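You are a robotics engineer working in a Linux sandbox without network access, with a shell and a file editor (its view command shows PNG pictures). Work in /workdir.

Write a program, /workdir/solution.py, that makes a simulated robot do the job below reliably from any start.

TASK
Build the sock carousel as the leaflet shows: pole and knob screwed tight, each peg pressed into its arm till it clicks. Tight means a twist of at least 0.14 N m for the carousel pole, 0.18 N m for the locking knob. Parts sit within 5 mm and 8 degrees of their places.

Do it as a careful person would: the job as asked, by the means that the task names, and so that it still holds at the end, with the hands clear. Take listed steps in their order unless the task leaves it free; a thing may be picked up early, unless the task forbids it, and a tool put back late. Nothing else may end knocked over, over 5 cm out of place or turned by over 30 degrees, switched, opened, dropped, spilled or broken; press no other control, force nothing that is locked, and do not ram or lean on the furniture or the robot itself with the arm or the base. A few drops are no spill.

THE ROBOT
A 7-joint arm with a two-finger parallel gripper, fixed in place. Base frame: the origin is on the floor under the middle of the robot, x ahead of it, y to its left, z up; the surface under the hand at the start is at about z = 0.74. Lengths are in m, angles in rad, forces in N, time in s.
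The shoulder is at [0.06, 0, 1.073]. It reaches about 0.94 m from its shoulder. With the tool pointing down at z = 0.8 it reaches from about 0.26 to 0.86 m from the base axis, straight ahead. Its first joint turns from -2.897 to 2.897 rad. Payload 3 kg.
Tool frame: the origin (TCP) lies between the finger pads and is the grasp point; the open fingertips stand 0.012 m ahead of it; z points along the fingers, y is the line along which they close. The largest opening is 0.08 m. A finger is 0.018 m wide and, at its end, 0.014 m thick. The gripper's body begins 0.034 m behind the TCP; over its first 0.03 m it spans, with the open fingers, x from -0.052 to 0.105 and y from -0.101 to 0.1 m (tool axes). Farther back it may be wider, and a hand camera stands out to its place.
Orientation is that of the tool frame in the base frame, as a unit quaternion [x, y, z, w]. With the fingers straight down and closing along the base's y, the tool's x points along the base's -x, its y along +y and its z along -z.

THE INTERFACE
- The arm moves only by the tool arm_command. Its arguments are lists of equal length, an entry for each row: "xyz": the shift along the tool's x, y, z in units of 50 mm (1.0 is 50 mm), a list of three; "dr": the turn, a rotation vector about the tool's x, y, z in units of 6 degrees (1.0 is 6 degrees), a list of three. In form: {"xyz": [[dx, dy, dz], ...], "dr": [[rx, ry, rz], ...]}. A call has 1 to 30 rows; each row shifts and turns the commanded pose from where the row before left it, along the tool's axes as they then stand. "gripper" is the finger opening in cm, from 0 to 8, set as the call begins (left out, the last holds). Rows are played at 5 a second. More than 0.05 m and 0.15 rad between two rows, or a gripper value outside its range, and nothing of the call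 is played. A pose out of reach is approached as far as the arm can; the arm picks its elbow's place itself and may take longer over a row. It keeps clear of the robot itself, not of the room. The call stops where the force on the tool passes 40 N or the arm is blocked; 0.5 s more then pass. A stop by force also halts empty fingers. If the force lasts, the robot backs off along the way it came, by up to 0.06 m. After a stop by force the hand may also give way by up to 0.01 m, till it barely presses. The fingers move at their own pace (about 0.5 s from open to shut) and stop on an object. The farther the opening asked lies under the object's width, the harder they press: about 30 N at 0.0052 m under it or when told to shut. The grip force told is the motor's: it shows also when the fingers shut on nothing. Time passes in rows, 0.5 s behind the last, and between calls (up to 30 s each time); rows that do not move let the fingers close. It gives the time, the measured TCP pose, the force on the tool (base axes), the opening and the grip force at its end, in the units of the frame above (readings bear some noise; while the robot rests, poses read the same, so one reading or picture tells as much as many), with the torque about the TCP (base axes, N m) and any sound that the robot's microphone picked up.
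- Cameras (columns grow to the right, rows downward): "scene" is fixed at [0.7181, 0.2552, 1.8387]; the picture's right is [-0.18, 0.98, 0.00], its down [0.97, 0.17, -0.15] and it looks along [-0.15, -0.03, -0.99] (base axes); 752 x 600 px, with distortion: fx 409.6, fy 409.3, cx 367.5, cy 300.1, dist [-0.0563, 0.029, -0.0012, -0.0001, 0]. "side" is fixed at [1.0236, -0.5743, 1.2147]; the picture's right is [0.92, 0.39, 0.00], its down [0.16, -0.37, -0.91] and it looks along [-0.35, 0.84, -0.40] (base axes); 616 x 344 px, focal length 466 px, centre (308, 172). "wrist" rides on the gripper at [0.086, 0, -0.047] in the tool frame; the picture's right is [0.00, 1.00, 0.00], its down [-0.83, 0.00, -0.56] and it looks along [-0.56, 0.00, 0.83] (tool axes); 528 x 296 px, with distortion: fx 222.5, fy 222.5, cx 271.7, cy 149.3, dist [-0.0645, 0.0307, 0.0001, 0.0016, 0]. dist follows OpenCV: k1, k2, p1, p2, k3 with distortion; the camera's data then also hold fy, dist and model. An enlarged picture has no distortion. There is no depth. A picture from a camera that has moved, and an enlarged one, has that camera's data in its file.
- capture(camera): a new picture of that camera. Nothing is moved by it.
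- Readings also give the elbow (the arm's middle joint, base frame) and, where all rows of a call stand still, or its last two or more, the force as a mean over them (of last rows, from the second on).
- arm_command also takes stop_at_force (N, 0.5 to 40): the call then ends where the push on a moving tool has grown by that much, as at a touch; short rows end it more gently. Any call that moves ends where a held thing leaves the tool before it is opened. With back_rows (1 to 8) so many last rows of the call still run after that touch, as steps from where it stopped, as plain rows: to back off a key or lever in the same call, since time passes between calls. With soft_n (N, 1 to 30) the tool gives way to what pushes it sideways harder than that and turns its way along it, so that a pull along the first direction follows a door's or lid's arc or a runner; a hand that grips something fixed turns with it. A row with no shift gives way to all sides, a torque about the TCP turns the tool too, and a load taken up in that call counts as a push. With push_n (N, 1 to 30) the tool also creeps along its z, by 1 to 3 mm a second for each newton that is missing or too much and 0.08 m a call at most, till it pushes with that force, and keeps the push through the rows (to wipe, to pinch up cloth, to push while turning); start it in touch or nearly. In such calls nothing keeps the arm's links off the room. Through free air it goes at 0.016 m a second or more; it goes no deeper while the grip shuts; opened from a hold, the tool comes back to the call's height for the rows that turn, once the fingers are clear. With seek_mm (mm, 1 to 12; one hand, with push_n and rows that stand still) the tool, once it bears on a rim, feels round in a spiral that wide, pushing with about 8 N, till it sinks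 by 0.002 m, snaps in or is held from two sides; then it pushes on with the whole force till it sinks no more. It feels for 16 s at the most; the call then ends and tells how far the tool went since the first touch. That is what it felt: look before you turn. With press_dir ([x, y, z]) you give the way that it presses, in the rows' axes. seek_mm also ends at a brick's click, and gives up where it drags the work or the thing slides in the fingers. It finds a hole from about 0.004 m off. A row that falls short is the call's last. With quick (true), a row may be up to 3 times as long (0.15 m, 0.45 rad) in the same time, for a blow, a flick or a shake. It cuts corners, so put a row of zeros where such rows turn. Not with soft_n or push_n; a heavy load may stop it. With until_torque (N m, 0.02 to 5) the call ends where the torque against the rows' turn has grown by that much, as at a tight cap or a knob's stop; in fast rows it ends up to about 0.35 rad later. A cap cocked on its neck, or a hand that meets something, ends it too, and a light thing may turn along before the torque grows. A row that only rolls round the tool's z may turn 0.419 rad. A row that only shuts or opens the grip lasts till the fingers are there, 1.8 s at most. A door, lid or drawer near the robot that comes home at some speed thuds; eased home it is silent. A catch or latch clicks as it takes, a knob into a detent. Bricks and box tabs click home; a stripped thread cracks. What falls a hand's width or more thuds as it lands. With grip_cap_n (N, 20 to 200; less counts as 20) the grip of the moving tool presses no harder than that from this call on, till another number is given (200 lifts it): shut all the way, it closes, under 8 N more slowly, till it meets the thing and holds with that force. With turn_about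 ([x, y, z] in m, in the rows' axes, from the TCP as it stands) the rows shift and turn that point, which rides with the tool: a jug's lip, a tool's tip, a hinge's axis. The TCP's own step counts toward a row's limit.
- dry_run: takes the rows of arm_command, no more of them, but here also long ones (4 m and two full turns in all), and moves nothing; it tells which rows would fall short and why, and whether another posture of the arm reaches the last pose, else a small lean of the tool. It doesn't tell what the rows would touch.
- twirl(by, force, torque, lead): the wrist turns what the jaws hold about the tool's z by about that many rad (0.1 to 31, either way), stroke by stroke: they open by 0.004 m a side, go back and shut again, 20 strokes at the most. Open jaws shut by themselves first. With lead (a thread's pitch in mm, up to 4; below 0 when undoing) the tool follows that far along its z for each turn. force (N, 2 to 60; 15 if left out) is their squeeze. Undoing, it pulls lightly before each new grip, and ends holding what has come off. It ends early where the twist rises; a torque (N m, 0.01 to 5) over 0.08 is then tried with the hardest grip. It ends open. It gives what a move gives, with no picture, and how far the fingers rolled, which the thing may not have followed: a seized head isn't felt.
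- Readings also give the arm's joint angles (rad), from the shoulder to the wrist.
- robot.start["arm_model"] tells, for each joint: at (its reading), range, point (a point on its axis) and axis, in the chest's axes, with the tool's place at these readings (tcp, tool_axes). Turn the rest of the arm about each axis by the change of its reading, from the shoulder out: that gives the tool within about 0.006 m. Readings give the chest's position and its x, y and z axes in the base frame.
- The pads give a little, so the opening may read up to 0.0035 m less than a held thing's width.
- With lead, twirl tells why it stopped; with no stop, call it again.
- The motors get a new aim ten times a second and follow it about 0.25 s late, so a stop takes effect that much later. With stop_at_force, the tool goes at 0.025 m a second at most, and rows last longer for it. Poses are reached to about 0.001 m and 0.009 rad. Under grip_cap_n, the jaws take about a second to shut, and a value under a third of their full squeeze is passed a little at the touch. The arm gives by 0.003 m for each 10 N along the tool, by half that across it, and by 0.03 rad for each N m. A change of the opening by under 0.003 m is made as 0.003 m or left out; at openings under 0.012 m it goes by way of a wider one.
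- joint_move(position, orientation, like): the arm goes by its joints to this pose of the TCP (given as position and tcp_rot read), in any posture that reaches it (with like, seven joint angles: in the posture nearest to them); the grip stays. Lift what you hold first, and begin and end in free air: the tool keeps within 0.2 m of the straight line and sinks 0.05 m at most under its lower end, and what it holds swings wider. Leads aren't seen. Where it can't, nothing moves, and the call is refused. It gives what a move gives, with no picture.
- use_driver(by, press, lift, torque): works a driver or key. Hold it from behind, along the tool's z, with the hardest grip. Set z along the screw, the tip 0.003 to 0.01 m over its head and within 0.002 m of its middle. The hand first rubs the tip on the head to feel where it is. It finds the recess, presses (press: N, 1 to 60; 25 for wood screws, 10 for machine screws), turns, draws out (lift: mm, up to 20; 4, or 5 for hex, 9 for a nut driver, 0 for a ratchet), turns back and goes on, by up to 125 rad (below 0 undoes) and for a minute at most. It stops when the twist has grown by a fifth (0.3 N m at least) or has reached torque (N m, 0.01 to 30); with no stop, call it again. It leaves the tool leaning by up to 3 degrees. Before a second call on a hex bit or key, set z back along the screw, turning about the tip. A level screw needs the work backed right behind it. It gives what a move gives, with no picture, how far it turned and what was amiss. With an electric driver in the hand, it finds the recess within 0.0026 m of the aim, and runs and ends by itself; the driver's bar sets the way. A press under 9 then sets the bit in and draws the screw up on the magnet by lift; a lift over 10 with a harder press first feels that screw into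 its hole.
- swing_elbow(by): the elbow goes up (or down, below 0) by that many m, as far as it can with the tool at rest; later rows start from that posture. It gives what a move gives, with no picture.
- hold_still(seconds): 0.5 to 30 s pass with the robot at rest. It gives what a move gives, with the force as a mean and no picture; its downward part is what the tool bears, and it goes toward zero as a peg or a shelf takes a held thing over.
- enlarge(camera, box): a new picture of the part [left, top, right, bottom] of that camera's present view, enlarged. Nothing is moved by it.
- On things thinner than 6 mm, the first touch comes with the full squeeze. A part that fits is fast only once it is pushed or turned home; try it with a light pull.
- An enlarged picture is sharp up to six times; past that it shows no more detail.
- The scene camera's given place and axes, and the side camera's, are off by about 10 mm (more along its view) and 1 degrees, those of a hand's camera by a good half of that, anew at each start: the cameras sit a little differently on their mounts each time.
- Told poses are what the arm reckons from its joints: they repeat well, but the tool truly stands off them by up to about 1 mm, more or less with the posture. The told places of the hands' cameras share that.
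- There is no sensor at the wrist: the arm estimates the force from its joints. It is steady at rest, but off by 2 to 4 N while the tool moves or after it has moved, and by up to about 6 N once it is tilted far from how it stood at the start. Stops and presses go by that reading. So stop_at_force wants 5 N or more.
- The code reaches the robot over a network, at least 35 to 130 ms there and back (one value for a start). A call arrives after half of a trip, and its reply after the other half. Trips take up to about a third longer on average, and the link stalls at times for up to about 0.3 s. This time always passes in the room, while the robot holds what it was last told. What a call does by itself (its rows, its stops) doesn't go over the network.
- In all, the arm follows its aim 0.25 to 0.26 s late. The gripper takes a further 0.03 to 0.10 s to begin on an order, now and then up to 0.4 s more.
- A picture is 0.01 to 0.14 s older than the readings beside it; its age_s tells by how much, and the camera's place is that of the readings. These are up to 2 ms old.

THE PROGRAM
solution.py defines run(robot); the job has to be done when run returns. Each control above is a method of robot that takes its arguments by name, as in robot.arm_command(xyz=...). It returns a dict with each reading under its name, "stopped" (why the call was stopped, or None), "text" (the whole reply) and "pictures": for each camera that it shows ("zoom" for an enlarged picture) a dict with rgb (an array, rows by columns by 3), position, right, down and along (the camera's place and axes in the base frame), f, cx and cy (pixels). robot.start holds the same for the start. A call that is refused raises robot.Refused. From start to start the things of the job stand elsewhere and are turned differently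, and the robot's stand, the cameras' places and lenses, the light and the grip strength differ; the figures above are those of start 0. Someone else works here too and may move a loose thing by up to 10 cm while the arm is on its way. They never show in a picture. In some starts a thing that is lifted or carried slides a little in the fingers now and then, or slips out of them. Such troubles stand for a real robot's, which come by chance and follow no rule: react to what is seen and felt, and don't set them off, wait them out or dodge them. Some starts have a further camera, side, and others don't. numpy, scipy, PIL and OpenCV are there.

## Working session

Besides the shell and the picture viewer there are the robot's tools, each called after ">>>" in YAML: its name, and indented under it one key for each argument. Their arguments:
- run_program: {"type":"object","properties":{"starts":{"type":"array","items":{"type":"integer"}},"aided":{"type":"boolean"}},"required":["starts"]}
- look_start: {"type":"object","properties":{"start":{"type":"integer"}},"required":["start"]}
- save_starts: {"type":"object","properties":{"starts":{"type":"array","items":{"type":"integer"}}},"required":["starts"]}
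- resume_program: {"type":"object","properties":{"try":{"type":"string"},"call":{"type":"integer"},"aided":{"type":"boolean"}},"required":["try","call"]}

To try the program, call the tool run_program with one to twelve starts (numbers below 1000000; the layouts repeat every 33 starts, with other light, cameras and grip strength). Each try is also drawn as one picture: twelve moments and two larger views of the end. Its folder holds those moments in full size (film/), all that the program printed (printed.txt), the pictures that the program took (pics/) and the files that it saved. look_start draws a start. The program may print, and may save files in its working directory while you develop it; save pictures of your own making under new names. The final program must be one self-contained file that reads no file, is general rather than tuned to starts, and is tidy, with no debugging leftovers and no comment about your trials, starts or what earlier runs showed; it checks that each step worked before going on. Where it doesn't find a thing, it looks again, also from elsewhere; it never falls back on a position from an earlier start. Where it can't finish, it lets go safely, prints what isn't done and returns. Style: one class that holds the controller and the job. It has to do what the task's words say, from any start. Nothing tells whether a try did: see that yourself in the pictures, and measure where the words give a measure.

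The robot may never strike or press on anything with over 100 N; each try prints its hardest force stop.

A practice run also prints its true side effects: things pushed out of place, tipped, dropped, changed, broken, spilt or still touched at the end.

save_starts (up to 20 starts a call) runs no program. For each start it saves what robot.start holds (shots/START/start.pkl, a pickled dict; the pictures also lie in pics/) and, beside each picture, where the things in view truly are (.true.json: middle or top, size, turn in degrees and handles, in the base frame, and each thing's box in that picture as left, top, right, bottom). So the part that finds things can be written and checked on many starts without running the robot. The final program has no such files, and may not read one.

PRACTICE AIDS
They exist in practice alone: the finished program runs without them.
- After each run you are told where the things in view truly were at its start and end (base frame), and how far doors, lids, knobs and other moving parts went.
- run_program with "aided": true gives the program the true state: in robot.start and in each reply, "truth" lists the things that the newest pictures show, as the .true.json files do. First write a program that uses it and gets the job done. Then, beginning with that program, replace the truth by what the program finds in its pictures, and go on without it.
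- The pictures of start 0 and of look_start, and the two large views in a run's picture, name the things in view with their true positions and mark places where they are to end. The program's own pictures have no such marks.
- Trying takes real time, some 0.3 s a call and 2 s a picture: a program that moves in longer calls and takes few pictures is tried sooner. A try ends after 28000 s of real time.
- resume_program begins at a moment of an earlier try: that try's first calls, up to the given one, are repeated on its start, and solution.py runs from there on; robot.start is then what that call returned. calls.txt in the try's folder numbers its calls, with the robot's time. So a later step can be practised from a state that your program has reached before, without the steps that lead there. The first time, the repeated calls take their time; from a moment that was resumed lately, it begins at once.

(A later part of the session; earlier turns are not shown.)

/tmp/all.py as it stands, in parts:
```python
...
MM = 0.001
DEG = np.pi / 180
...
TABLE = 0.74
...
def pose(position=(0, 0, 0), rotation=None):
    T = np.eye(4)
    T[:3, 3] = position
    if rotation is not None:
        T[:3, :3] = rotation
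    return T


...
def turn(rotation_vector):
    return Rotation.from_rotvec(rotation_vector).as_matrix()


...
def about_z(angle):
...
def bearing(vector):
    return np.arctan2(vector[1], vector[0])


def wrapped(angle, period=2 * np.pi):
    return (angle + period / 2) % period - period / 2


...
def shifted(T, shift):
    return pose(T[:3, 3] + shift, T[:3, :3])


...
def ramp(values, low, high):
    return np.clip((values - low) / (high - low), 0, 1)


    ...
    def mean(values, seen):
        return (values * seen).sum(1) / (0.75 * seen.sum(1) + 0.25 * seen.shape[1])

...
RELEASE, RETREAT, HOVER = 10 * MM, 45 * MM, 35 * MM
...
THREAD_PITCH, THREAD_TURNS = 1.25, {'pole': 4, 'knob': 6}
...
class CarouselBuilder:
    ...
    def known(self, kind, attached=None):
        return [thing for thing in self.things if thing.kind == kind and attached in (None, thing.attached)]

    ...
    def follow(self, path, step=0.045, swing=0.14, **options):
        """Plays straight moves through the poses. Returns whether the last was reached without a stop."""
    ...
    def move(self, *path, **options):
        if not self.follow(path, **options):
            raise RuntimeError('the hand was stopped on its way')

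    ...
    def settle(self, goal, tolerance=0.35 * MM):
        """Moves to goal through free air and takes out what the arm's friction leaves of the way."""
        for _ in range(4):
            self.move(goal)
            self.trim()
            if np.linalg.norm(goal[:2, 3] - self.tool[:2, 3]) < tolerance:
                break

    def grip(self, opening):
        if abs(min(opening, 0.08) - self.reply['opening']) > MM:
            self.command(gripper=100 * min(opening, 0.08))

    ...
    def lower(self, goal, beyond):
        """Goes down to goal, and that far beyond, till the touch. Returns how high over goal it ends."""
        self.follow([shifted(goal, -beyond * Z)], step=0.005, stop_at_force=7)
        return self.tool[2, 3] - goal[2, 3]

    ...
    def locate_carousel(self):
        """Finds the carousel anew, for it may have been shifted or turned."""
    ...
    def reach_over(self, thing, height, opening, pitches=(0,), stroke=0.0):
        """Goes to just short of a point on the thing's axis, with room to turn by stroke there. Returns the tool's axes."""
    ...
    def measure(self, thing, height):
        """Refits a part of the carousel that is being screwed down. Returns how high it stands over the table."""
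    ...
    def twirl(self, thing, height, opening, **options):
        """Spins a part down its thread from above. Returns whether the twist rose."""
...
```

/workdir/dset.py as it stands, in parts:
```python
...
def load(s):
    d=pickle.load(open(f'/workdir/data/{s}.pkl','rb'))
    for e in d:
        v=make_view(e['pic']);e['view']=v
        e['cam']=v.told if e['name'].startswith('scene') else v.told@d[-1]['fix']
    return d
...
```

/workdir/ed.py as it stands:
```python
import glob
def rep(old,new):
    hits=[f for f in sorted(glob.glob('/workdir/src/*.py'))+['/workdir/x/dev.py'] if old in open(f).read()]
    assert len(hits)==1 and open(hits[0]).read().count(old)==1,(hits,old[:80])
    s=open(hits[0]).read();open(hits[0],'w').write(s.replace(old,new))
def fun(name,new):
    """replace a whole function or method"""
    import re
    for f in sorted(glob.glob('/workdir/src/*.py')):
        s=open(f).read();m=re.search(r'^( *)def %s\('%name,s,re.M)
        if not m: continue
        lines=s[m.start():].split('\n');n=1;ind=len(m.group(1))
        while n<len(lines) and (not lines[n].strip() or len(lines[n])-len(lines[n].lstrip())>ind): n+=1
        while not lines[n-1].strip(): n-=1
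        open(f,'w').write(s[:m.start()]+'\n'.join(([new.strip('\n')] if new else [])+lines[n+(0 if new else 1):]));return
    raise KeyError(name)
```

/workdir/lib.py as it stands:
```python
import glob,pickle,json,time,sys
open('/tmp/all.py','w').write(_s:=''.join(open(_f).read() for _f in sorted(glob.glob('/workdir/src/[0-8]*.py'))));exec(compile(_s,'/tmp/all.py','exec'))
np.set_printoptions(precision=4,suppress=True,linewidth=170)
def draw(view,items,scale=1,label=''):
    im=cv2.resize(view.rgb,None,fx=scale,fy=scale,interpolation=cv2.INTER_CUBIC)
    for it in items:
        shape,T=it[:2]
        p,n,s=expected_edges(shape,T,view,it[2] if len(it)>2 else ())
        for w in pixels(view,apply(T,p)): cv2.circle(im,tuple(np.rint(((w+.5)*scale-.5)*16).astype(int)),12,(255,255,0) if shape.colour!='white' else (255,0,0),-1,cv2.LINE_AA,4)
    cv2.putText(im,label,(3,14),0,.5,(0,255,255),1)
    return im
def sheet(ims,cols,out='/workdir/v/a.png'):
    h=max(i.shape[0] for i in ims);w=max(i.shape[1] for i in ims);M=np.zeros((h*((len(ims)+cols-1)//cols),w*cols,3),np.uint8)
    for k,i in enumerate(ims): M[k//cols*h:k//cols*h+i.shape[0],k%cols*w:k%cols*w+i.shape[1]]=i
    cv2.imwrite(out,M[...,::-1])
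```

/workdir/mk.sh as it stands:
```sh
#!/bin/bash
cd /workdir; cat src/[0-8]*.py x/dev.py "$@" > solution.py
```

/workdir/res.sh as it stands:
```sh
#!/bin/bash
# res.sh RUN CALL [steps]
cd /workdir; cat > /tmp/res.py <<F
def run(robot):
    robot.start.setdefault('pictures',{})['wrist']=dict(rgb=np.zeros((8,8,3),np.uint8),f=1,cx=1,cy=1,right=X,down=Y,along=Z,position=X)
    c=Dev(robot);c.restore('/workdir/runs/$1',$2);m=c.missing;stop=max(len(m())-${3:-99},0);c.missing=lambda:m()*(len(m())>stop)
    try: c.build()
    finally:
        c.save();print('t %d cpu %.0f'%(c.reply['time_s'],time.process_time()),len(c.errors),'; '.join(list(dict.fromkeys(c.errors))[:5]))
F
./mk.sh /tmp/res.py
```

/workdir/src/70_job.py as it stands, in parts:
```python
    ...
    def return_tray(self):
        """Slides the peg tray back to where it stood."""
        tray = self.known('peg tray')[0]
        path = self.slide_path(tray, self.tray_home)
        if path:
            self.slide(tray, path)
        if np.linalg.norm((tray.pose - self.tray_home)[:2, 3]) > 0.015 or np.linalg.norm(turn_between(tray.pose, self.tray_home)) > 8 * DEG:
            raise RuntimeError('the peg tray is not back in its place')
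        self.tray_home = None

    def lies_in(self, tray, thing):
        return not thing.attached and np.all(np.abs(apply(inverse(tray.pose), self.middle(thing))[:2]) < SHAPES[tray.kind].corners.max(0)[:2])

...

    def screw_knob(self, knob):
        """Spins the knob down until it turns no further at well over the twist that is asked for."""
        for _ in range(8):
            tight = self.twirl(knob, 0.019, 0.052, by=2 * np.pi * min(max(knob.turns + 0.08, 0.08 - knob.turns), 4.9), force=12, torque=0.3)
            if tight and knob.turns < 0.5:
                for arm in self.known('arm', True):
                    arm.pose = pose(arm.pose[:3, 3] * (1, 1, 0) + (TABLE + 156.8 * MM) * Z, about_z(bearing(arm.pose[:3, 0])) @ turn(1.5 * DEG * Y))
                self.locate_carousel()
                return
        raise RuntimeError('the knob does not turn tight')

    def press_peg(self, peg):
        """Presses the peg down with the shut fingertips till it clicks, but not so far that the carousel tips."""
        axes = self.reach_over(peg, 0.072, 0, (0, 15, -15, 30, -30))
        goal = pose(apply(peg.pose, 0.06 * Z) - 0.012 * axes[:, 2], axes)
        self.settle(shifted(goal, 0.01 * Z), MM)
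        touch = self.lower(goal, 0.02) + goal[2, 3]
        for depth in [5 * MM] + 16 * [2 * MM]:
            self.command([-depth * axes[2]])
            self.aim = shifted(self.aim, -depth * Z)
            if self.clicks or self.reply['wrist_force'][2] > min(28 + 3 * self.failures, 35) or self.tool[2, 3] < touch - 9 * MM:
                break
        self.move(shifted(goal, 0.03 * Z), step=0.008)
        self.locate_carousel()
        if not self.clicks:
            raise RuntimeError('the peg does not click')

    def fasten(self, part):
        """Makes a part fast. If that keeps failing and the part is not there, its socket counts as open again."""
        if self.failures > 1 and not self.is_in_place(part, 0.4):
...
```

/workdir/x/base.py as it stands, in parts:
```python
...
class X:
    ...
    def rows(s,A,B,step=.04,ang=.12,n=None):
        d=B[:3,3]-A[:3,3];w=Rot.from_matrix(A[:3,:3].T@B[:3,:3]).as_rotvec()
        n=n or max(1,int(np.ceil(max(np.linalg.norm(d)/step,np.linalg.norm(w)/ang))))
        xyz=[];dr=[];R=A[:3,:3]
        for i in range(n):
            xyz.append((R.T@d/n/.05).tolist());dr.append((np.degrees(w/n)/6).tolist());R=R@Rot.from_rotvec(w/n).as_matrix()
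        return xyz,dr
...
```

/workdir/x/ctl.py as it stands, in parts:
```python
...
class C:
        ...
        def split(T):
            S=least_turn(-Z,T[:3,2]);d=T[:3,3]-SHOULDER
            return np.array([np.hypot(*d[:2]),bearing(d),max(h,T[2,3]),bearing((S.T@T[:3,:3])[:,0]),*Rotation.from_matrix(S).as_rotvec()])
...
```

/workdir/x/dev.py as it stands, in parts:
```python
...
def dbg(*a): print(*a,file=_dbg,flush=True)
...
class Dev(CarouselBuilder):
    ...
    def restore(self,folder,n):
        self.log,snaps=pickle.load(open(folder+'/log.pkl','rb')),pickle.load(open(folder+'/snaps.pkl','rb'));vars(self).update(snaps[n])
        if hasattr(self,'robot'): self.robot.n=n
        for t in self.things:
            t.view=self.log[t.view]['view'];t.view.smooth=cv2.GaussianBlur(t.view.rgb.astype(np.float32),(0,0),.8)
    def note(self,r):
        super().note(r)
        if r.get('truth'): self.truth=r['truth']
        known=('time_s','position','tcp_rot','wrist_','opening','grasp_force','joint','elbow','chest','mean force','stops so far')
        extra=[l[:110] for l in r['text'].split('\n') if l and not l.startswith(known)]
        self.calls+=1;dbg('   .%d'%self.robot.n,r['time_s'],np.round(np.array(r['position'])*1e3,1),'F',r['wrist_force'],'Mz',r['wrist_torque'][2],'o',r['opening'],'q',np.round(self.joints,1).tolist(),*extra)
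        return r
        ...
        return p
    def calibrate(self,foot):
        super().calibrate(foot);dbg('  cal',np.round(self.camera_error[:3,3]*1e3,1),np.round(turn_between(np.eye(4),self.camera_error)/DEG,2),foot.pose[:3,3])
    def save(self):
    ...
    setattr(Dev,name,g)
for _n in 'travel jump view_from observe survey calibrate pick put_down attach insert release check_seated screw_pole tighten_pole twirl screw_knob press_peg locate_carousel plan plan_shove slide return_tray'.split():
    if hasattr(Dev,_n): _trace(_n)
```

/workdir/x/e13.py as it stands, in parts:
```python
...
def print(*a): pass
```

```bash
cd /workdir && cat > /tmp/st.py <<'E'
import glob,re,numpy as np,pickle
from dset import *
for f in sorted(glob.glob('runs/03[5689]*/snaps.pkl')):
    S=pickle.load(open(f,'rb'));row=[]
    for n in sorted(S):
        th=S[n]['things']
        if any(t.kind=='knob' and getattr(t,'fast',0) for t in th):
            row.append([bearing(t.pose[:3,0])/DEG for t in th if t.kind=='arm'])
    if not row: continue
    row=np.array(row);d=np.median((row-row[0]+180)%360-180,axis=1)
    print(f.split('/')[1][4:],' '.join('%.1f'%x for x in d[1:] ))
E
OMP_NUM_THREADS=1 PYTHONPATH=$PYTHONPATH:. python3 /tmp/st.py | awk '{printf "%s",$1; p=""; for(i=2;i<=NF;i++){ if($i!=p) printf " %s",$i; p=$i}; print ""}'; tail -3 runs/038_start82/calls.txt; grep "^@" runs/038_start82/debug.txt | tail -2
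```

```text
start49 0.0 -0.1 -0.0 0.1 0.2 0.9
start51 0.0 0.1 -0.0 -0.4 -0.6
start52 0.0 -0.1 0.5 0.6
start66 0.0 0.2 0.1 0.5 1.2 1.3
start67 0.0 0.3 0.7 0.9 1.0
start68 0.0 -0.2 -0.1 -0.3 -0.4
start70 0.0 -0.1 -0.2 -0.6 -0.5
start71 0.0 -0.2 0.2 0.7 0.1
start73 0.0 0.1 0.0 -0.2 0.3 0.2
start76 0.0 0.2 0.1 0.3 0.2
start78 0.0 0.1 0.3 0.2 0.3 0.5
start72 0.0 0.3 0.2 -0.3 -0.2
start74 0.0 0.2 0.3 0.0
start75 0.0 0.2 0.1 -0.4 -0.2 -1.3
start77 0.0 -0.7 -1.0 -0.2
start79 0.0 -0.1 0.0 0.4 0.6
start80 0.0 0.2 0.1
start81 0.0 -0.2 -0.0 -0.1 -0.6
start82 0.0 -0.1 0.2 0.6
start84 0.0 -0.1 0.0 0.2 -0.1 0.0
start100 0.0 0.1 0.3
start101 0.0 -0.1 0.3 0.1
start103 0.0 0.8 1.1
start104 0.0 0.1 0.2 0.3 0.2 0.4
start105 0.0 -0.1 0.2 0.3
start69 0.0 0.3 0.5
start82 0.0 -0.1 -0.2 0.3 3.1
start85 0.0 0.1 -0.3 -0.5 0.1 -0.6
start99 0.0 -0.1 0.1 1.0 0.9
start102 0.0 0.7 0.3
start106 0.0 0.2 0.4 0.3 0.2
start107 0.0 0.4 0.1 0.7 0.4 0.8
start108 0.0 0.2 -0.1 0.1 0.2
start109 0.0 -0.1 0.2 0.1 -0.0
start110 0.0 0.1 0.4 0.5 0.7 0.4
start111 0.0 0.1 -0.0 -0.1 0.0
start112 0.0 -0.2 -0.1 -0.2 -0.4
start113 0.0 -0.1 -0.2 -0.1 -0.0 -0.1 0.2
start83 0.1 -0.0 0.1 -0.3 -0.1
462 1158.4 s arm_command
463 1158.5 s enlarge
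464 1161.0 s arm_command
@ 407 advance peg 0
@ 453 advance peg 0
```

```bash
cd /workdir && cat > /tmp/res.py <<'F'
def run(robot):
    robot.start.setdefault('pictures',{})['wrist']=dict(rgb=np.zeros((8,8,3),np.uint8),f=1,cx=1,cy=1,right=X,down=Y,along=Z,position=X)
    c=Dev(robot);c.restore('/workdir/runs/038_start82',453)
    def tell(w):
        c.locate_carousel()
        print(w,'arms %.2f'%np.mean([(bearing(a.pose[:3,0])/DEG)%72 for a in c.known('arm')]),[(t['name'][-4:],t['yaw']) for t in robot.capture(camera='scene')['truth'] if t['name'][-4:] in('foot','pole','knob',' hub')])
    tell('start');knob=c.known('knob')[0]
    for tq in (.05,.1,.14,.2,.3,.4,.5):
        t0=knob.turns;r=c.twirl(knob,.019,.052,by=.6,force=12,torque=tq)
        tell('%s %s rolled %.1f'%(tq,r,(t0-knob.turns)*360))
F
./mk.sh /tmp/res.py
```

```text
(no output)
```

>>> resume_program:
  try: "038_start82"
  call: 464
  aided: true

```text
start 82: the program ran to its end; ended at 1332 s after 84 calls; force stops 0; side effects: none; picture: runs/041_start82/film.png
truly, at the start (base frame, m): weighted carousel foot middle [0.45, 0.385, 0.761], turned 40.0 degrees; slotted hub middle [0.736, 0.283, 0.764], turned 16.0 degrees; carousel arm middle [0.104, 0.447, 0.755], turned -45.0 degrees; carousel arm middle [0.143, 0.487, 0.755], turned -45.0 degrees; carousel arm middle [0.183, 0.526, 0.755], turned -45.0 degrees; carousel arm middle [0.223, 0.566, 0.755], turned -45.0 degrees; carousel arm middle [0.262, 0.605, 0.755], turned -45.0 degrees; carousel pole middle [0.806, 0.202, 0.83], turned -44.0 degrees; locking knob middle [0.705, 0.187, 0.76], turned -147.0 degrees; swivel peg middle [0.541, 0.171, 0.777], turned -44.0 degrees; swivel peg middle [0.578, 0.136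, 0.777], turned -44.0 degrees; swivel peg middle [0.788, 0.12, 0.759], turned 48.0 degrees; swivel peg middle [0.789, 0.066, 0.749], turned -30.0 degrees; swivel peg middle [0.672, 0.08, 0.752], turned 81.0 degrees; green peg tray middle [0.686, 0.178, 0.767], turned -44.0 degrees
truly, at the end (base frame, m): weighted carousel foot middle [0.45, 0.385, 0.761], turned 39.0 degrees; slotted hub middle [0.45, 0.385, 0.91], turned 12.0 degrees; carousel arm middle [0.396, 0.323, 0.904], turned -131.0 degrees; carousel arm middle [0.492, 0.314, 0.904], turned -60.0 degrees; carousel arm middle [0.374, 0.417, 0.904], turned 158.0 degrees; carousel arm middle [0.459, 0.467, 0.904], turned 84.0 degrees; carousel arm middle [0.531, 0.403, 0.904], turned 13.0 degrees; carousel pole middle [0.45, 0.385, 0.856], turned -178.0 degrees; locking knob middle [0.45, 0.385, 0.933], turned 102.0 degrees; swivel peg middle [0.584, 0.414, 0.885], turned -11.0 degrees; swivel peg middle [0.466, 0.521, 0.885], turned -17.0 degrees; swivel peg middle [0.324, 0.437, 0.885], turned 79.0 degrees; swivel peg middle [0.519, 0.267, 0.885], turned -135.0 degrees; swivel peg middle [0.361, 0.282, 0.885], turned -32.0 degrees
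start arms 15.79 [('foot', 40.0), (' hub', 16.0), ('pole', -174.0), ('knob', 106.0)]
0.05 True rolled 0.0 arms 12.99 [('foot', 40.0), (' hub', 13.0), ('pole', -177.0), ('knob', 103.0)]
0.1 True rolled 0.0 arms 12.67 [('foot', 40.0), (' hub', 12.0), ('pole', -178.0), ('knob', 102.0)]
0.14 True rolled 0.0 arms 12.72 [('foot', 40.0), (' hub', 12.0), ('pole', -177.0), ('knob', 103.0)]
0.2 True rolled 1.0 arms 13.71 [('foot', 40.0), (' hub', 13.0), ('pole', -176.0), ('knob', 104.0)]
0.3 True rolled 11.0 arms 12.54 [('foot', 40.0), (' hub', 12.0), ('pole', -178.0), ('knob', 102.0)]
0.4 False rolled 34.0 arms 12.49 [('foot', 39.0), (' hub', 12.0), ('pole', -178.0), ('knob', 102.0)]
0.5 False rolled 34.0 arms 12.43 [('foot', 39.0), (' hub', 12.0), ('pole', -178.0), ('knob', 102.0)]
```

```bash
cd /workdir && cat > x/ang.py <<'F'
class Gauge:
    """angle of the carousel from the scene camera: centroids of the pink blobs"""
    def __init__(self,robot,centre):
        self.robot=robot;p=robot.capture(camera='scene')['pictures']['scene']
        d=centre+0.17*Z-np.array(p['position']);u=p['cx']+p['f']*(d@p['right'])/(d@p['along']);v=p['cy']+p['f']*(d@p['down'])/(d@p['along'])
        self.box=[int(u-94),int(v-75),int(u+94),int(v+75)];self.centre=centre;self.ref=None
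    def __call__(self):
        p=self.robot.enlarge(camera='scene',box=self.box)['pictures']['zoom'];im=p['rgb'].astype(float)
        r,g,b=np.moveaxis(cv2.GaussianBlur(im,(0,0),1),-1,0);w=ramp((r-g)/(r+g+b+30),.06,.14)
        n,lab,st,cen=cv2.connectedComponentsWithStats((w>.5).astype(np.uint8));out=[]
        for k in range(1,n):
            if st[k,4]<500: continue
            ray=np.array(p['along'])+np.array(p['right'])*(cen[k,0]-p['cx'])/p['f']+np.array(p['down'])*(cen[k,1]-p['cy'])/p['f']
            P=np.array(p['position'])+ray*(.912-p['position'][2])/ray[2];out.append((*(P-self.centre)[:2],st[k,4]))
        return np.array(out)
F
cat > /tmp/res.py <<'F'
def run(robot):
    robot.start.setdefault('pictures',{})['wrist']=dict(rgb=np.zeros((8,8,3),np.uint8),f=1,cx=1,cy=1,right=X,down=Y,along=Z,position=X)
    c=Dev(robot);c.restore('/workdir/runs/038_start82',453)
    print([t for t in robot.capture(camera='scene')['truth'] if t['name'][-4:] in('pole','knob')])
    c.locate_carousel();knob=c.known('knob')[0];g=Gauge(robot,c.known('foot')[0].pose[:3,3])
    axes=c.reach_over(knob,.019,.052,stroke=1);c.measure(knob,.019);goal=pose(knob.pose[:3,3]+.019*Z,axes)
    c.settle(shifted(goal,.025*Z),2*MM);c.lower(goal,0);c.settle(goal,.6*MM);rows=[(0,0,c.reply['wrist_torque'][2],g())];c.grip(0);a=0
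    for to in (-6,1,-5,1,-8,1,-6):
        while abs(a-to)>.01:
            a+=np.sign(to-a)*.5;c.follow([pose(goal[:3,3],about_z(a*DEG)@axes)])
            rows.append((a,bearing(c.tool[:3,:3]@axes[0])/DEG,c.reply['wrist_torque'][2],g()))
    pickle.dump(rows,open('rows.pkl','wb'));c.grip(.052);c.move(shifted(c.aim,.05*Z))
F
./mk.sh x/ang.py /tmp/res.py
```

```text
(no output)
```

>>> resume_program:
  try: "038_start82"
  call: 464
  aided: true

```text
start 82: the program ran to its end; ended at 1273 s after 217 calls; force stops 0; side effects: none; picture: runs/042_start82/film.png
truly, at the start (base frame, m): weighted carousel foot middle [0.45, 0.385, 0.761], turned 40.0 degrees; slotted hub middle [0.736, 0.283, 0.764], turned 16.0 degrees; carousel arm middle [0.104, 0.447, 0.755], turned -45.0 degrees; carousel arm middle [0.143, 0.487, 0.755], turned -45.0 degrees; carousel arm middle [0.183, 0.526, 0.755], turned -45.0 degrees; carousel arm middle [0.223, 0.566, 0.755], turned -45.0 degrees; carousel arm middle [0.262, 0.605, 0.755], turned -45.0 degrees; carousel pole middle [0.806, 0.202, 0.83], turned -44.0 degrees; locking knob middle [0.705, 0.187, 0.76], turned -147.0 degrees; swivel peg middle [0.541, 0.171, 0.777], turned -44.0 degrees; swivel peg middle [0.578, 0.136, 0.777], turned -44.0 degrees; swivel peg middle [0.788, 0.12, 0.759], turned 48.0 degrees; swivel peg middle [0.789, 0.066, 0.749], turned -30.0 degrees; swivel peg middle [0.672, 0.08, 0.752], turned 81.0 degrees; green peg tray middle [0.686, 0.178, 0.767], turned -44.0 degrees
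truly, at the end (base frame, m): weighted carousel foot middle [0.45, 0.385, 0.761], turned 40.0 degrees; slotted hub middle [0.45, 0.385, 0.91], turned 14.0 degrees; carousel arm middle [0.398, 0.321, 0.904], turned -129.0 degrees; carousel arm middle [0.494, 0.316, 0.904], turned -57.0 degrees; carousel arm middle [0.373, 0.414, 0.904], turned 160.0 degrees; carousel arm middle [0.457, 0.467, 0.904], turned 85.0 degrees; carousel arm middle [0.53, 0.405, 0.904], turned 15.0 degrees; carousel pole middle [0.45, 0.385, 0.856], turned -176.0 degrees; locking knob middle [0.45, 0.385, 0.933], turned 104.0 degrees; swivel peg middle [0.583, 0.419, 0.885], turned -9.0 degrees; swivel peg middle [0.461, 0.521, 0.885], turned -16.0 degrees; swivel peg middle [0.322, 0.433, 0.885], turned 81.0 degrees; swivel peg middle [0.524, 0.27, 0.885], turned -133.0 degrees; swivel peg middle [0.364, 0.279, 0.885], turned -30.0 degrees; green arm tray middle [0.183, 0.526, 0.746], turned -45.0 degrees; green peg tray middle [0.686, 0.177, 0.767], turned -44.0 degrees
[{'name': 'carousel pole', 'centre': [0.45, 0.385, 0.856], 'size': [0.032, 0.032, 0.172], 'yaw': -174.0, 'tilt': 0, 'foot_top_z': [0.77, 0.942]}, {'name': 'locking knob', 'centre': [0.45, 0.385, 0.933], 'size': [0.058, 0.058, 0.032], 'yaw': 106.0, 'tilt': 0, 'foot_top_z': [0.917, 0.949]}]
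```

```bash
cd /workdir && cat > ang.py <<'E'
import pickle,numpy as np,sys,cv2
R=pickle.load(open(f'runs/{sys.argv[1]}/rows.pkl','rb'));ref=R[0][3];print(np.round(ref,3))
ref=ref[np.abs(np.hypot(ref[:,0],ref[:,1])-.137)<.035];out=[]
for a,t,m,b in R:
    d=[]
    for r in ref:
        q=b[np.hypot(*(b[:,:2]-r[:2]).T).argmin()]
        if abs(q[2]/r[2]-1)<.12: d.append((np.degrees(np.arctan2(q[1],q[0])-np.arctan2(r[1],r[0]))+180)%360-180)
    out.append((a,t,np.mean(d) if d else np.nan,m))
out=np.array(out);im=np.full((520,1100,3),255,np.uint8);n=len(out)
for y in range(-8,3): cv2.line(im,(0,100-y*40),(1100,100-y*40),(220,220,220));cv2.putText(im,'%d / %.1f'%(y,(y+3)*.2),(0,100-y*40),0,.4,(0,0,0))
for k,col,f in ((0,(150,150,150),lambda v:v),(1,(255,0,0),lambda v:v),(2,(0,150,0),lambda v:v),(3,(0,0,255),lambda v:v*5-3)):
    p=np.array([(60+i*1030/n,100-f(v)*40) for i,v in enumerate(out[:,k]) if np.isfinite(v)]).astype(np.int32);cv2.polylines(im,[p],False,col,1,16)
cv2.imwrite('v/a.png',im)
E
python3 ang.py 042_start82
```

```text
[[ 1.240e-01  5.200e-02  2.182e+03]
 [ 5.000e-03 -2.000e-03  1.240e+03]
 [-9.200e-02 -9.300e-02  2.257e+03]
 [ 6.800e-02 -9.900e-02  2.297e+03]]
```

View /workdir/v/a.png

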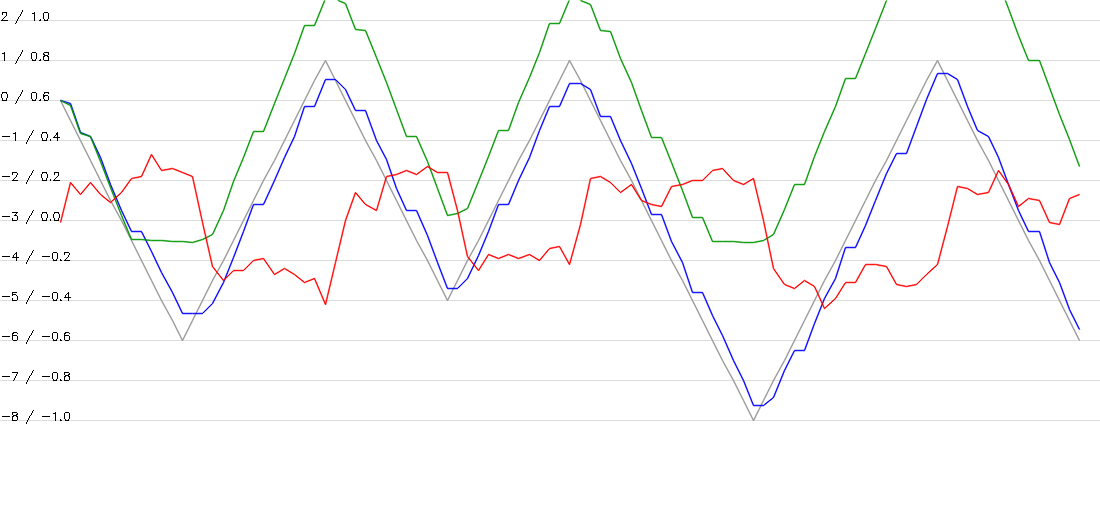

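```bash
cd /workdir && cat > /tmp/res.py <<'F'
def run(robot):
    robot.start.setdefault('pictures',{})['wrist']=dict(rgb=np.zeros((8,8,3),np.uint8),f=1,cx=1,cy=1,right=X,down=Y,along=Z,position=X)
    c=Dev(robot);c.restore('/workdir/runs/038_start82',453)
    c.locate_carousel();knob=c.known('knob')[0]
    axes=c.reach_over(knob,.019,.052,stroke=-1.3);c.measure(knob,.019);goal=pose(knob.pose[:3,3]+.019*Z,axes)
    c.settle(shifted(goal,.025*Z),2*MM);c.lower(goal,0);c.settle(goal,.6*MM);rows=[];a=0
    for g in (.052,0,.052,0):
        c.grip(g);print(c.reply['grasp_force'],c.reply['opening'])
        for to in (-2,60,-2,60,0):
            while abs(a-to)>.01:
                s=np.sign(to-a);a+=s*2;c.follow([pose(goal[:3,3],about_z(a*DEG)@axes)])
                rows.append((g,s,a,bearing(c.tool[:3,:3]@axes[0])/DEG,c.reply['wrist_torque'][2]))
    pickle.dump(rows,open('rows.pkl','wb'));c.grip(.052);c.move(shifted(c.aim,.05*Z))
F
./mk.sh x/ang.py /tmp/res.py; cat > /tmp/st.py <<'E'
import glob,re,numpy as np,collections
P=collections.defaultdict(list)
for f in sorted(glob.glob('runs/0[23]*/debug.txt')):
    s=open(f).read()
    for seg in s.split('> tighten_pole')[1:]:
        seg=re.split(r'\n(?:@|> twirl)',seg)[0]
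        rows=re.findall(r'Mz (\S+) o (\S+)',seg)
        k=[i for i,(m,o) in enumerate(rows) if 0.028<float(o)<0.036]
        if len(k)<5 or k[0]<4: continue
        base=np.mean([float(m) for m,o in rows[k[0]-4:k[0]]]);v=np.array([float(rows[i][0])-base for i in k])[1:]
        if v.max()<.4: continue
        j=(v>.34).argmax()
        for i,x in enumerate(v): P[i-j].append(x)
for k in sorted(P): print(3*k,len(P[k]),'%.2f +- %.2f'%(np.mean(P[k]),np.std(P[k])/len(P[k])**.5))
E
python3 /tmp/st.py
```

```text
-27 1 0.03 +- 0.00
-24 4 0.01 +- 0.02
-21 20 0.07 +- 0.02
-18 32 0.10 +- 0.02
-15 34 0.10 +- 0.02
-12 39 0.10 +- 0.01
-9 43 0.13 +- 0.01
-6 48 0.15 +- 0.02
-3 57 0.20 +- 0.01
0 73 0.50 +- 0.01
3 48 0.44 +- 0.02
6 33 0.40 +- 0.04
9 22 0.34 +- 0.06
12 5 0.02 +- 0.05
15 3 -0.05 +- 0.06
```

>>> resume_program:
  try: "038_start82"
  call: 464

```text
start 82: the program ran to its end; ended at 1575 s after 512 calls; force stops 0; side effects: none; picture: runs/043_start82/film.png
truly, at the start (base frame, m): weighted carousel foot middle [0.45, 0.385, 0.761], turned 40.0 degrees; slotted hub middle [0.736, 0.283, 0.764], turned 16.0 degrees; carousel arm middle [0.104, 0.447, 0.755], turned -45.0 degrees; carousel arm middle [0.143, 0.487, 0.755], turned -45.0 degrees; carousel arm middle [0.183, 0.526, 0.755], turned -45.0 degrees; carousel arm middle [0.223, 0.566, 0.755], turned -45.0 degrees; carousel arm middle [0.262, 0.605, 0.755], turned -45.0 degrees; carousel pole middle [0.806, 0.202, 0.83], turned -44.0 degrees; locking knob middle [0.705, 0.187, 0.76], turned -147.0 degrees; swivel peg middle [0.541, 0.171, 0.777], turned -44.0 degrees; swivel peg middle [0.578, 0.136, 0.777], turned -44.0 degrees; swivel peg middle [0.788, 0.12, 0.759], turned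 48.0 degrees; swivel peg middle [0.789, 0.066, 0.749], turned -30.0 degrees; swivel peg middle [0.672, 0.08, 0.752], turned 81.0 degrees; green peg tray middle [0.686, 0.178, 0.767], turned -44.0 degrees
truly, at the end (base frame, m): weighted carousel foot middle [0.45, 0.385, 0.761], turned 40.0 degrees; slotted hub middle [0.45, 0.385, 0.91], turned 16.0 degrees; carousel arm middle [0.401, 0.319, 0.904], turned -127.0 degrees; carousel arm middle [0.497, 0.317, 0.904], turned -55.0 degrees; carousel arm middle [0.372, 0.411, 0.904], turned 162.0 degrees; carousel arm middle [0.454, 0.467, 0.904], turned 88.0 degrees; carousel arm middle [0.529, 0.408, 0.904], turned 17.0 degrees; carousel pole middle [0.45, 0.385, 0.856], turned -174.0 degrees; locking knob middle [0.45, 0.385, 0.933], turned 107.0 degrees; swivel peg middle [0.581, 0.424, 0.885], turned -7.0 degrees; swivel peg middle [0.456, 0.522, 0.885], turned -13.0 degrees; swivel peg middle [0.32, 0.428, 0.885], turned 83.0 degrees; swivel peg middle [0.528, 0.273, 0.885], turned -131.0 degrees; swivel peg middle [0.368, 0.276, 0.885], turned -28.0 degrees; green arm tray middle [0.183, 0.526, 0.746], turned -45.0 degrees; green peg tray middle [0.686, 0.177, 0.767], turned -44.0 degrees
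0.0 0.0521
27.0 0.0372
0.0 0.0521
26.8 0.0372
```

```bash
cd /workdir && python3 - <<'E'
import pickle,numpy as np
R=np.array(pickle.load(open('runs/043_start82/rows.pkl','rb')))
for lo in range(0,60,4):
    row=[]
    for s in (-1,1):
        for g in (0,1):
            m=((R[:,0]>0)==g)&(R[:,1]==s)&(R[:,2]>=lo)&(R[:,2]<lo+4);row.append(R[m,4].mean())
    print(lo+4.5,'cw shut %.2f open %.2f  ccw shut %.2f open %.2f'%tuple(row),' thread %.3f'%((row[0]-row[1]-row[2]+row[3])/2))
E
```

```text
4.5 cw shut 0.14 open -0.09  ccw shut -0.35 open -0.07  thread 0.256
8.5 cw shut 0.14 open -0.10  ccw shut -0.34 open -0.04  thread 0.273
12.5 cw shut 0.04 open -0.15  ccw shut -0.24 open -0.07  thread 0.179
16.5 cw shut -0.03 open -0.07  ccw shut -0.19 open -0.10  thread 0.060
20.5 cw shut -0.01 open -0.10  ccw shut -0.20 open -0.05  thread 0.115
24.5 cw shut -0.09 open -0.16  ccw shut -0.17 open -0.05  thread 0.091
28.5 cw shut -0.09 open -0.08  ccw shut -0.13 open -0.08  thread 0.023
32.5 cw shut -0.05 open -0.08  ccw shut -0.18 open -0.04  thread 0.080
36.5 cw shut -0.13 open -0.05  ccw shut -0.12 open -0.10  thread -0.024
40.5 cw shut -0.12 open -0.07  ccw shut -0.12 open -0.08  thread -0.011
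44.5 cw shut -0.13 open -0.08  ccw shut -0.15 open -0.07  thread 0.013
48.5 cw shut -0.07 open -0.09  ccw shut -0.10 open -0.08  thread 0.022
52.5 cw shut -0.05 open -0.10  ccw shut -0.10 open -0.10  thread 0.021
56.5 cw shut -0.06 open -0.07  ccw shut -0.09 open -0.12  thread -0.014
60.5 cw shut -0.07 open -0.06  ccw shut -0.12 open -0.12  thread 0.000
```

```bash
cd /workdir && cat > /tmp/st.py <<'E'
import glob,re,numpy as np
out=[]
for f in sorted(glob.glob('runs/03*/debug.txt')):
    s=open(f).read();v=[]
    for seg in s.split('> screw_knob')[1:]:
        seg=re.split(r'\n@',seg)[0]
        v+=[(float(a),'rose' in b) for a,b in re.findall(r'fingers rolled: (\S+)(.*)',seg)]
    if v: out.append('%s:%.0f%s'%(f.split('/')[1][9:],(sum(a for a,b in v)/2/np.pi-6)*360,''.join('T' if b else '.' for a,b in v)))
print(' '.join(out))
E
python3 /tmp/st.py; grep -n "def wrapped" -A3 src/*.py; grep -n "def turn_between" -A4 src/10_geom.py
```

```text
41:-12.T 34:-17.T 35:-20.T 36:-7.T 39:-13.T 42:2.T 43:-14.T 44:4.T 45:-12.T 47:-5.T 50:-15.T 49:-8.T 51:-16.T 52:-14.T 66:-8.T 67:-18.T 68:30..T 69:-8.T 70:2.T 71:-14..T 73:-19.T 76:-19.T 78:-8.T 72:-16.T 74:-11.T 75:-12.T 77:-14.T 79:-28.T 80:-19.T 81:-14.T 82:-39.T 84:-3.T 100:-18.T 101:-14.T 103:-11.T 104:-2.T 105:-12.T 69:-8.T 82:-8.T 85:-38.T 99:-16.T 102:-14.T 106:-38.T 107:31..T 108:2.T 109:-12.T 110:-14.T 111:-8.T 112:-6.T 113:-14.T 83:-14.T
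src/10_geom.py:52:def wrapped(angle, period=2 * np.pi):
src/10_geom.py-53-    return (angle + period / 2) % period - period / 2
src/10_geom.py-54-
src/10_geom.py-55-
24:def turn_between(A, B):
25-    """The rotation vector that takes pose A's axes to pose B's, in A's axes."""
26-    return Rotation.from_matrix(A[:3, :3].T @ B[:3, :3]).as_rotvec()
27-
28-
```

```bash
cd /workdir && for r in 039_start106 038_start85; do grep "^@.*peg" runs/$r/debug.txt | head -1; grep "fingers rolled" runs/$r/debug.txt | tail -2 | sed 's/ q \[[^]]*\]//' | cut -c1-200; done; cat > x/knob.py <<'F'
def run(robot):
    robot.start.setdefault('pictures',{})['wrist']=dict(rgb=np.zeros((8,8,3),np.uint8),f=1,cx=1,cy=1,right=X,down=Y,along=Z,position=X)
    c=Dev(robot)
    for r in RUNS:
        S=pickle.load(open(f'/workdir/runs/{r}/snaps.pkl','rb'))
        for n in S:
            if abs(S[n]['reply']['time_s']-robot.start['time_s'])<3 and np.allclose(S[n]['reply']['position'],robot.start['position'],atol=.003): at=r,n
    c.restore('/workdir/runs/'+at[0],at[1])
    def tell(w):
        c.locate_carousel()
        print(w,[(t['name'][-4:],t['yaw']) for t in robot.capture(camera='wrist')['truth'] if t['name'][-4:] in('foot','pole','knob',' hub')])
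    tell('start');knob=c.known('knob')[0]
    for tq in (.3,.3,.5):
        t0=knob.turns;r=c.twirl(knob,.019,.052,by=.9,force=12,torque=tq)
        tell('%s %s rolled %.1f'%(tq,r,(t0-knob.turns)*360))
RUNS=['039_start106','038_start85']
F
./mk.sh x/knob.py
```

```text
@ 283 advance peg 0
   .270 569.5 [483.5 410.7 942.6] F [-0.4, 0.4, -0.2] Mz 0.11 o 0.0574 fingers rolled: 20.42 strokes: 7
   .279 649.1 [483.8 410.5 938.7] F [1.8, -0.6, -0.9] Mz 0.09 o 0.0569 fingers rolled: 16.616 strokes: 7 stopped: the twist at the wrist rose to the torque asked for
@ 262 advance peg 0
   .247 570.8 [512.9 240.4 940. ] F [-0.8, -1.3, 1.5] Mz 0.07 o 0.0578 fingers rolled: 20.42 strokes: 7
   .257 651.6 [513.4 239.7 937.9] F [-1.3, -2.3, 0.3] Mz -0.05 o 0.0561 fingers rolled: 16.616 strokes: 7 stopped: the twist at the wrist rose to the torque asked for
```

>>> resume_program:
  try: "039_start106"
  call: 283
  aided: true

```text
start 106: the program ran to its end; ended at 728 s after 40 calls; force stops 0; side effects: none; picture: runs/044_start106/film.png
truly, at the start (base frame, m): weighted carousel foot middle [0.484, 0.411, 0.761], turned 4.0 degrees; slotted hub middle [0.716, 0.292, 0.764], turned 85.0 degrees; carousel arm middle [0.179, 0.394, 0.755], turned -33.0 degrees; carousel arm middle [0.21, 0.441, 0.755], turned -33.0 degrees; carousel arm middle [0.24, 0.488, 0.755], turned -33.0 degrees; carousel arm middle [0.271, 0.535, 0.755], turned -33.0 degrees; carousel arm middle [0.302, 0.582, 0.755], turned -33.0 degrees; carousel pole middle [0.843, 0.233, 0.83], turned -36.0 degrees; locking knob middle [0.755, 0.176, 0.76], turned 33.0 degrees; swivel peg middle [0.585, 0.167, 0.777], turned -36.0 degrees; swivel peg middle [0.625, 0.137, 0.777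], turned -36.0 degrees; swivel peg middle [0.802, 0.121, 0.752], turned -144.0 degrees; swivel peg middle [0.84, 0.172, 0.752], turned -141.0 degrees; swivel peg middle [0.72, 0.039, 0.752], turned -35.0 degrees; green arm tray middle [0.24, 0.488, 0.746], turned -33.0 degrees
truly, at the end (base frame, m): weighted carousel foot middle [0.483, 0.41, 0.761], turned 1.0 degrees; slotted hub middle [0.484, 0.41, 0.91], turned -131.0 degrees; carousel arm middle [0.492, 0.492, 0.905], turned 85.0 degrees; carousel arm middle [0.564, 0.428, 0.905], turned 13.0 degrees; carousel arm middle [0.408, 0.443, 0.905], turned 157.0 degrees; carousel arm middle [0.526, 0.34, 0.905], turned -59.0 degrees; carousel arm middle [0.43, 0.349, 0.905], turned -131.0 degrees; carousel pole middle [0.483, 0.41, 0.856], turned 171.0 degrees; locking knob middle [0.483, 0.41, 0.933], turned 70.0 degrees; swivel peg middle [0.585, 0.167, 0.777], turned -36.0 degrees; swivel peg middle [0.625, 0.137, 0.777], turned -36.0 degrees; swivel peg middle [0.802, 0.121, 0.752], turned -144.0 degrees; swivel peg middle [0.84, 0.172, 0.752], turned -141.0 degrees; swivel peg middle [0.72, 0.039, 0.752], turned -35.0 degrees; green arm tray middle [0.24, 0.488, 0.746], turned -33.0 degrees
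start [('foot', 2.0), (' hub', -127.0), ('pole', 175.0), ('knob', 75.0)]
0.3 True rolled 18.0 [('foot', 1.0), (' hub', -131.0), ('pole', 171.0), ('knob', 70.0)]
0.3 True rolled 18.0 [('foot', 1.0), (' hub', -131.0), ('pole', 171.0), ('knob', 70.0)]
0.5 False rolled 52.0 [('foot', 1.0), (' hub', -131.0), ('pole', 171.0), ('knob', 70.0)]
```

>>> resume_program:
  try: "038_start85"
  call: 262
  aided: true

```text
start 85: the program ran to its end; ended at 739 s after 39 calls; force stops 0; side effects: none; picture: runs/045_start85/film.png
truly, at the start (base frame, m): weighted carousel foot middle [0.511, 0.243, 0.761], turned 66.0 degrees; slotted hub middle [0.759, 0.134, 0.764], turned -13.0 degrees; carousel arm middle [0.212, 0.365, 0.755], turned -39.0 degrees; carousel arm middle [0.247, 0.409, 0.755], turned -39.0 degrees; carousel arm middle [0.282, 0.453, 0.755], turned -39.0 degrees; carousel arm middle [0.317, 0.496, 0.755], turned -39.0 degrees; carousel arm middle [0.352, 0.54, 0.755], turned -39.0 degrees; carousel pole middle [0.833, -0.023, 0.759], turned 107.0 degrees; locking knob middle [0.771, 0.0, 0.76], turned -81.0 degrees; swivel peg middle [0.608, 0.052, 0.777], turned -58.0 degrees; swivel peg middle [0.634, 0.009, 0.777], turned -58.0 degrees; swivel peg middle [0.839, 0.027, 0.752], turned -118.0 degrees; swivel peg middle [0.714, -0.067, 0.752], turned 179.0 degrees; swivel peg middle [0.699, -0.144, 0.759], turned 17.0 degrees; green arm tray middle [0.282, 0.453, 0.746], turned -39.0 degrees
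truly, at the end (base frame, m): weighted carousel foot middle [0.513, 0.241, 0.761], turned 56.0 degrees; slotted hub middle [0.513, 0.241, 0.91], turned -6.0 degrees; carousel arm middle [0.452, 0.296, 0.905], turned 139.0 degrees; carousel arm middle [0.443, 0.198, 0.905], turned -148.0 degrees; carousel arm middle [0.595, 0.234, 0.905], turned -5.0 degrees; carousel arm middle [0.531, 0.161, 0.905], turned -77.0 degrees; carousel arm middle [0.545, 0.317, 0.905], turned 67.0 degrees; carousel pole middle [0.513, 0.241, 0.856], turned 65.0 degrees; locking knob middle [0.513, 0.241, 0.933], turned -67.0 degrees; swivel peg middle [0.608, 0.052, 0.777], turned -58.0 degrees; swivel peg middle [0.634, 0.009, 0.777], turned -58.0 degrees; swivel peg middle [0.839, 0.027, 0.752], turned -118.0 degrees; swivel peg middle [0.714, -0.067, 0.752], turned 179.0 degrees; swivel peg middle [0.699, -0.144, 0.759], turned 17.0 degrees
start [('foot', 56.0), (' hub', -5.0), ('pole', 66.0), ('knob', -67.0)]
0.3 True rolled 1.0 [('foot', 56.0), (' hub', -5.0), ('pole', 66.0), ('knob', -67.0)]
0.3 True rolled 1.0 [('foot', 56.0), (' hub', -5.0), ('pole', 66.0), ('knob', -67.0)]
0.5 False rolled 52.0 [('foot', 56.0), (' hub', -6.0), ('pole', 65.0), ('knob', -67.0)]
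```

```bash
cd /workdir && cat > /tmp/e.py <<'E'
from ed import *
fun('twirl','''
    def straddle(self, thing, height, opening):
        """Lowers the open fingers round a part that is to be turned from above. Returns the tool's pose there."""
        axes = self.reach_over(thing, height, opening, stroke=2.6)
        self.measure(thing, height)
        goal = pose(thing.pose[:3, 3] + height * Z, axes)
        self.settle(shifted(goal, 0.025 * Z), 2 * MM)
        if self.lower(goal, 0) > 3 * MM:
            raise RuntimeError(f'the fingers do not get round the {thing.kind}')
        self.settle(goal, 0.6 * MM)
        return goal

    def twirl(self, thing, height, opening, **options):
        """Spins a part down its thread from above. Returns whether the twist rose."""
        goal = self.straddle(thing, height, opening)
        reply = self.note(self.robot.twirl(lead=THREAD_PITCH, **options))
        self.aim = self.tool
        thing.pose = shifted(thing.pose, (self.tool[2, 3] - goal[2, 3]) * Z)
        self.grip(opening)
        self.move(shifted(self.aim, RETREAT * Z))
        thing.turns -= abs(reply['fingers rolled']) / (2 * np.pi)
        return 'rose to the torque' in reply['text'] or 'too hard' in reply['text']
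''')
fun('screw_knob','''
    def screw_knob(self, knob):
        """Spins the knob down until it turns no further at well over the twist that is asked for, and snugs it up."""
        for _ in range(8):
            by = 2 * np.pi * min(abs(knob.turns) + 0.08, 4.9)
            if self.tight_bearing is None and self.twirl(knob, 0.019, 0.052, by=by, force=12, torque=0.3) and knob.turns < 0.5:
                for arm in self.known('arm', True):
                    arm.pose = pose(arm.pose[:3, 3] * (1, 1, 0) + (TABLE + 156.8 * MM) * Z, about_z(bearing(arm.pose[:3, 0])) @ turn(1.5 * DEG * Y))
                self.locate_carousel()
                self.tight_bearing = self.hub_bearing()
            if self.tight_bearing is not None:
                return self.snug_up(knob)
        raise RuntimeError('the knob does not turn tight')

    def hub_bearing(self):
        return bearing(self.known('hub', True)[0].pose[:3, 0])

    def snug_up(self, knob):
        """The pole may have been turned back a little: a firm stroke on the knob takes both threads to their ends, where the fingers slip."""
        stroke = 15 * DEG + max(0, wrapped(self.hub_bearing() - self.tight_bearing))
        self.straddle(knob, 0.019, 0.052)
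        self.grip(0)
        self.follow([self.aim @ pose(rotation=about_z(stroke))], swing=0.03)
        self.grip(0.052)
        self.move(shifted(self.aim, RETREAT * Z))
        self.locate_carousel()
        self.tight_bearing = self.hub_bearing()
''')
rep('''            raise RuntimeError('the peg does not click')
''','''            raise RuntimeError('the peg does not click')
        # A sideways push on an arm can turn the pole back.
        self.known('knob', True)[0].fast = wrapped(self.hub_bearing() - self.tight_bearing) < 1.5 * DEG
''')
rep('''        self.tray_home = None
        self.last_seen = None
''','''        self.tray_home = None
        self.tight_bearing = None
        self.last_seen = None
''')
rep('''    def calibrate(self,foot):
''','''    def snug_up(self,knob):
        b=self.hub_bearing();super().snug_up(knob);dbg('  snug %.1f'%(wrapped(self.hub_bearing()-b)/DEG))
    def calibrate(self,foot):
''')
E
PYTHONPATH=$PYTHONPATH:. python3 /tmp/e.py; sed -i 's/screw_knob press_peg/screw_knob snug_up press_peg/' x/dev.py; grep "^@.*knob" runs/039_start106/debug.txt; grep "^@.*peg" runs/038_start82/debug.txt | tr '\n' ';'; ./res.sh 039_start106 $(grep "^@.*knob" runs/039_start106/debug.txt | tail -1 | cut -d' ' -f2) 1
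```

```text
@ 246 advance knob 0
@ 263 advance knob 0
@ 259 advance peg 0;@ 279 advance peg 0;@ 289 advance peg 0;@ 309 advance peg 0;@ 320 advance peg 0;@ 340 advance peg 0;@ 348 advance peg 0;@ 369 advance peg 1;@ 381 advance peg 2;@ 396 advance peg 0;@ 407 advance peg 0;@ 453 advance peg 0;
```

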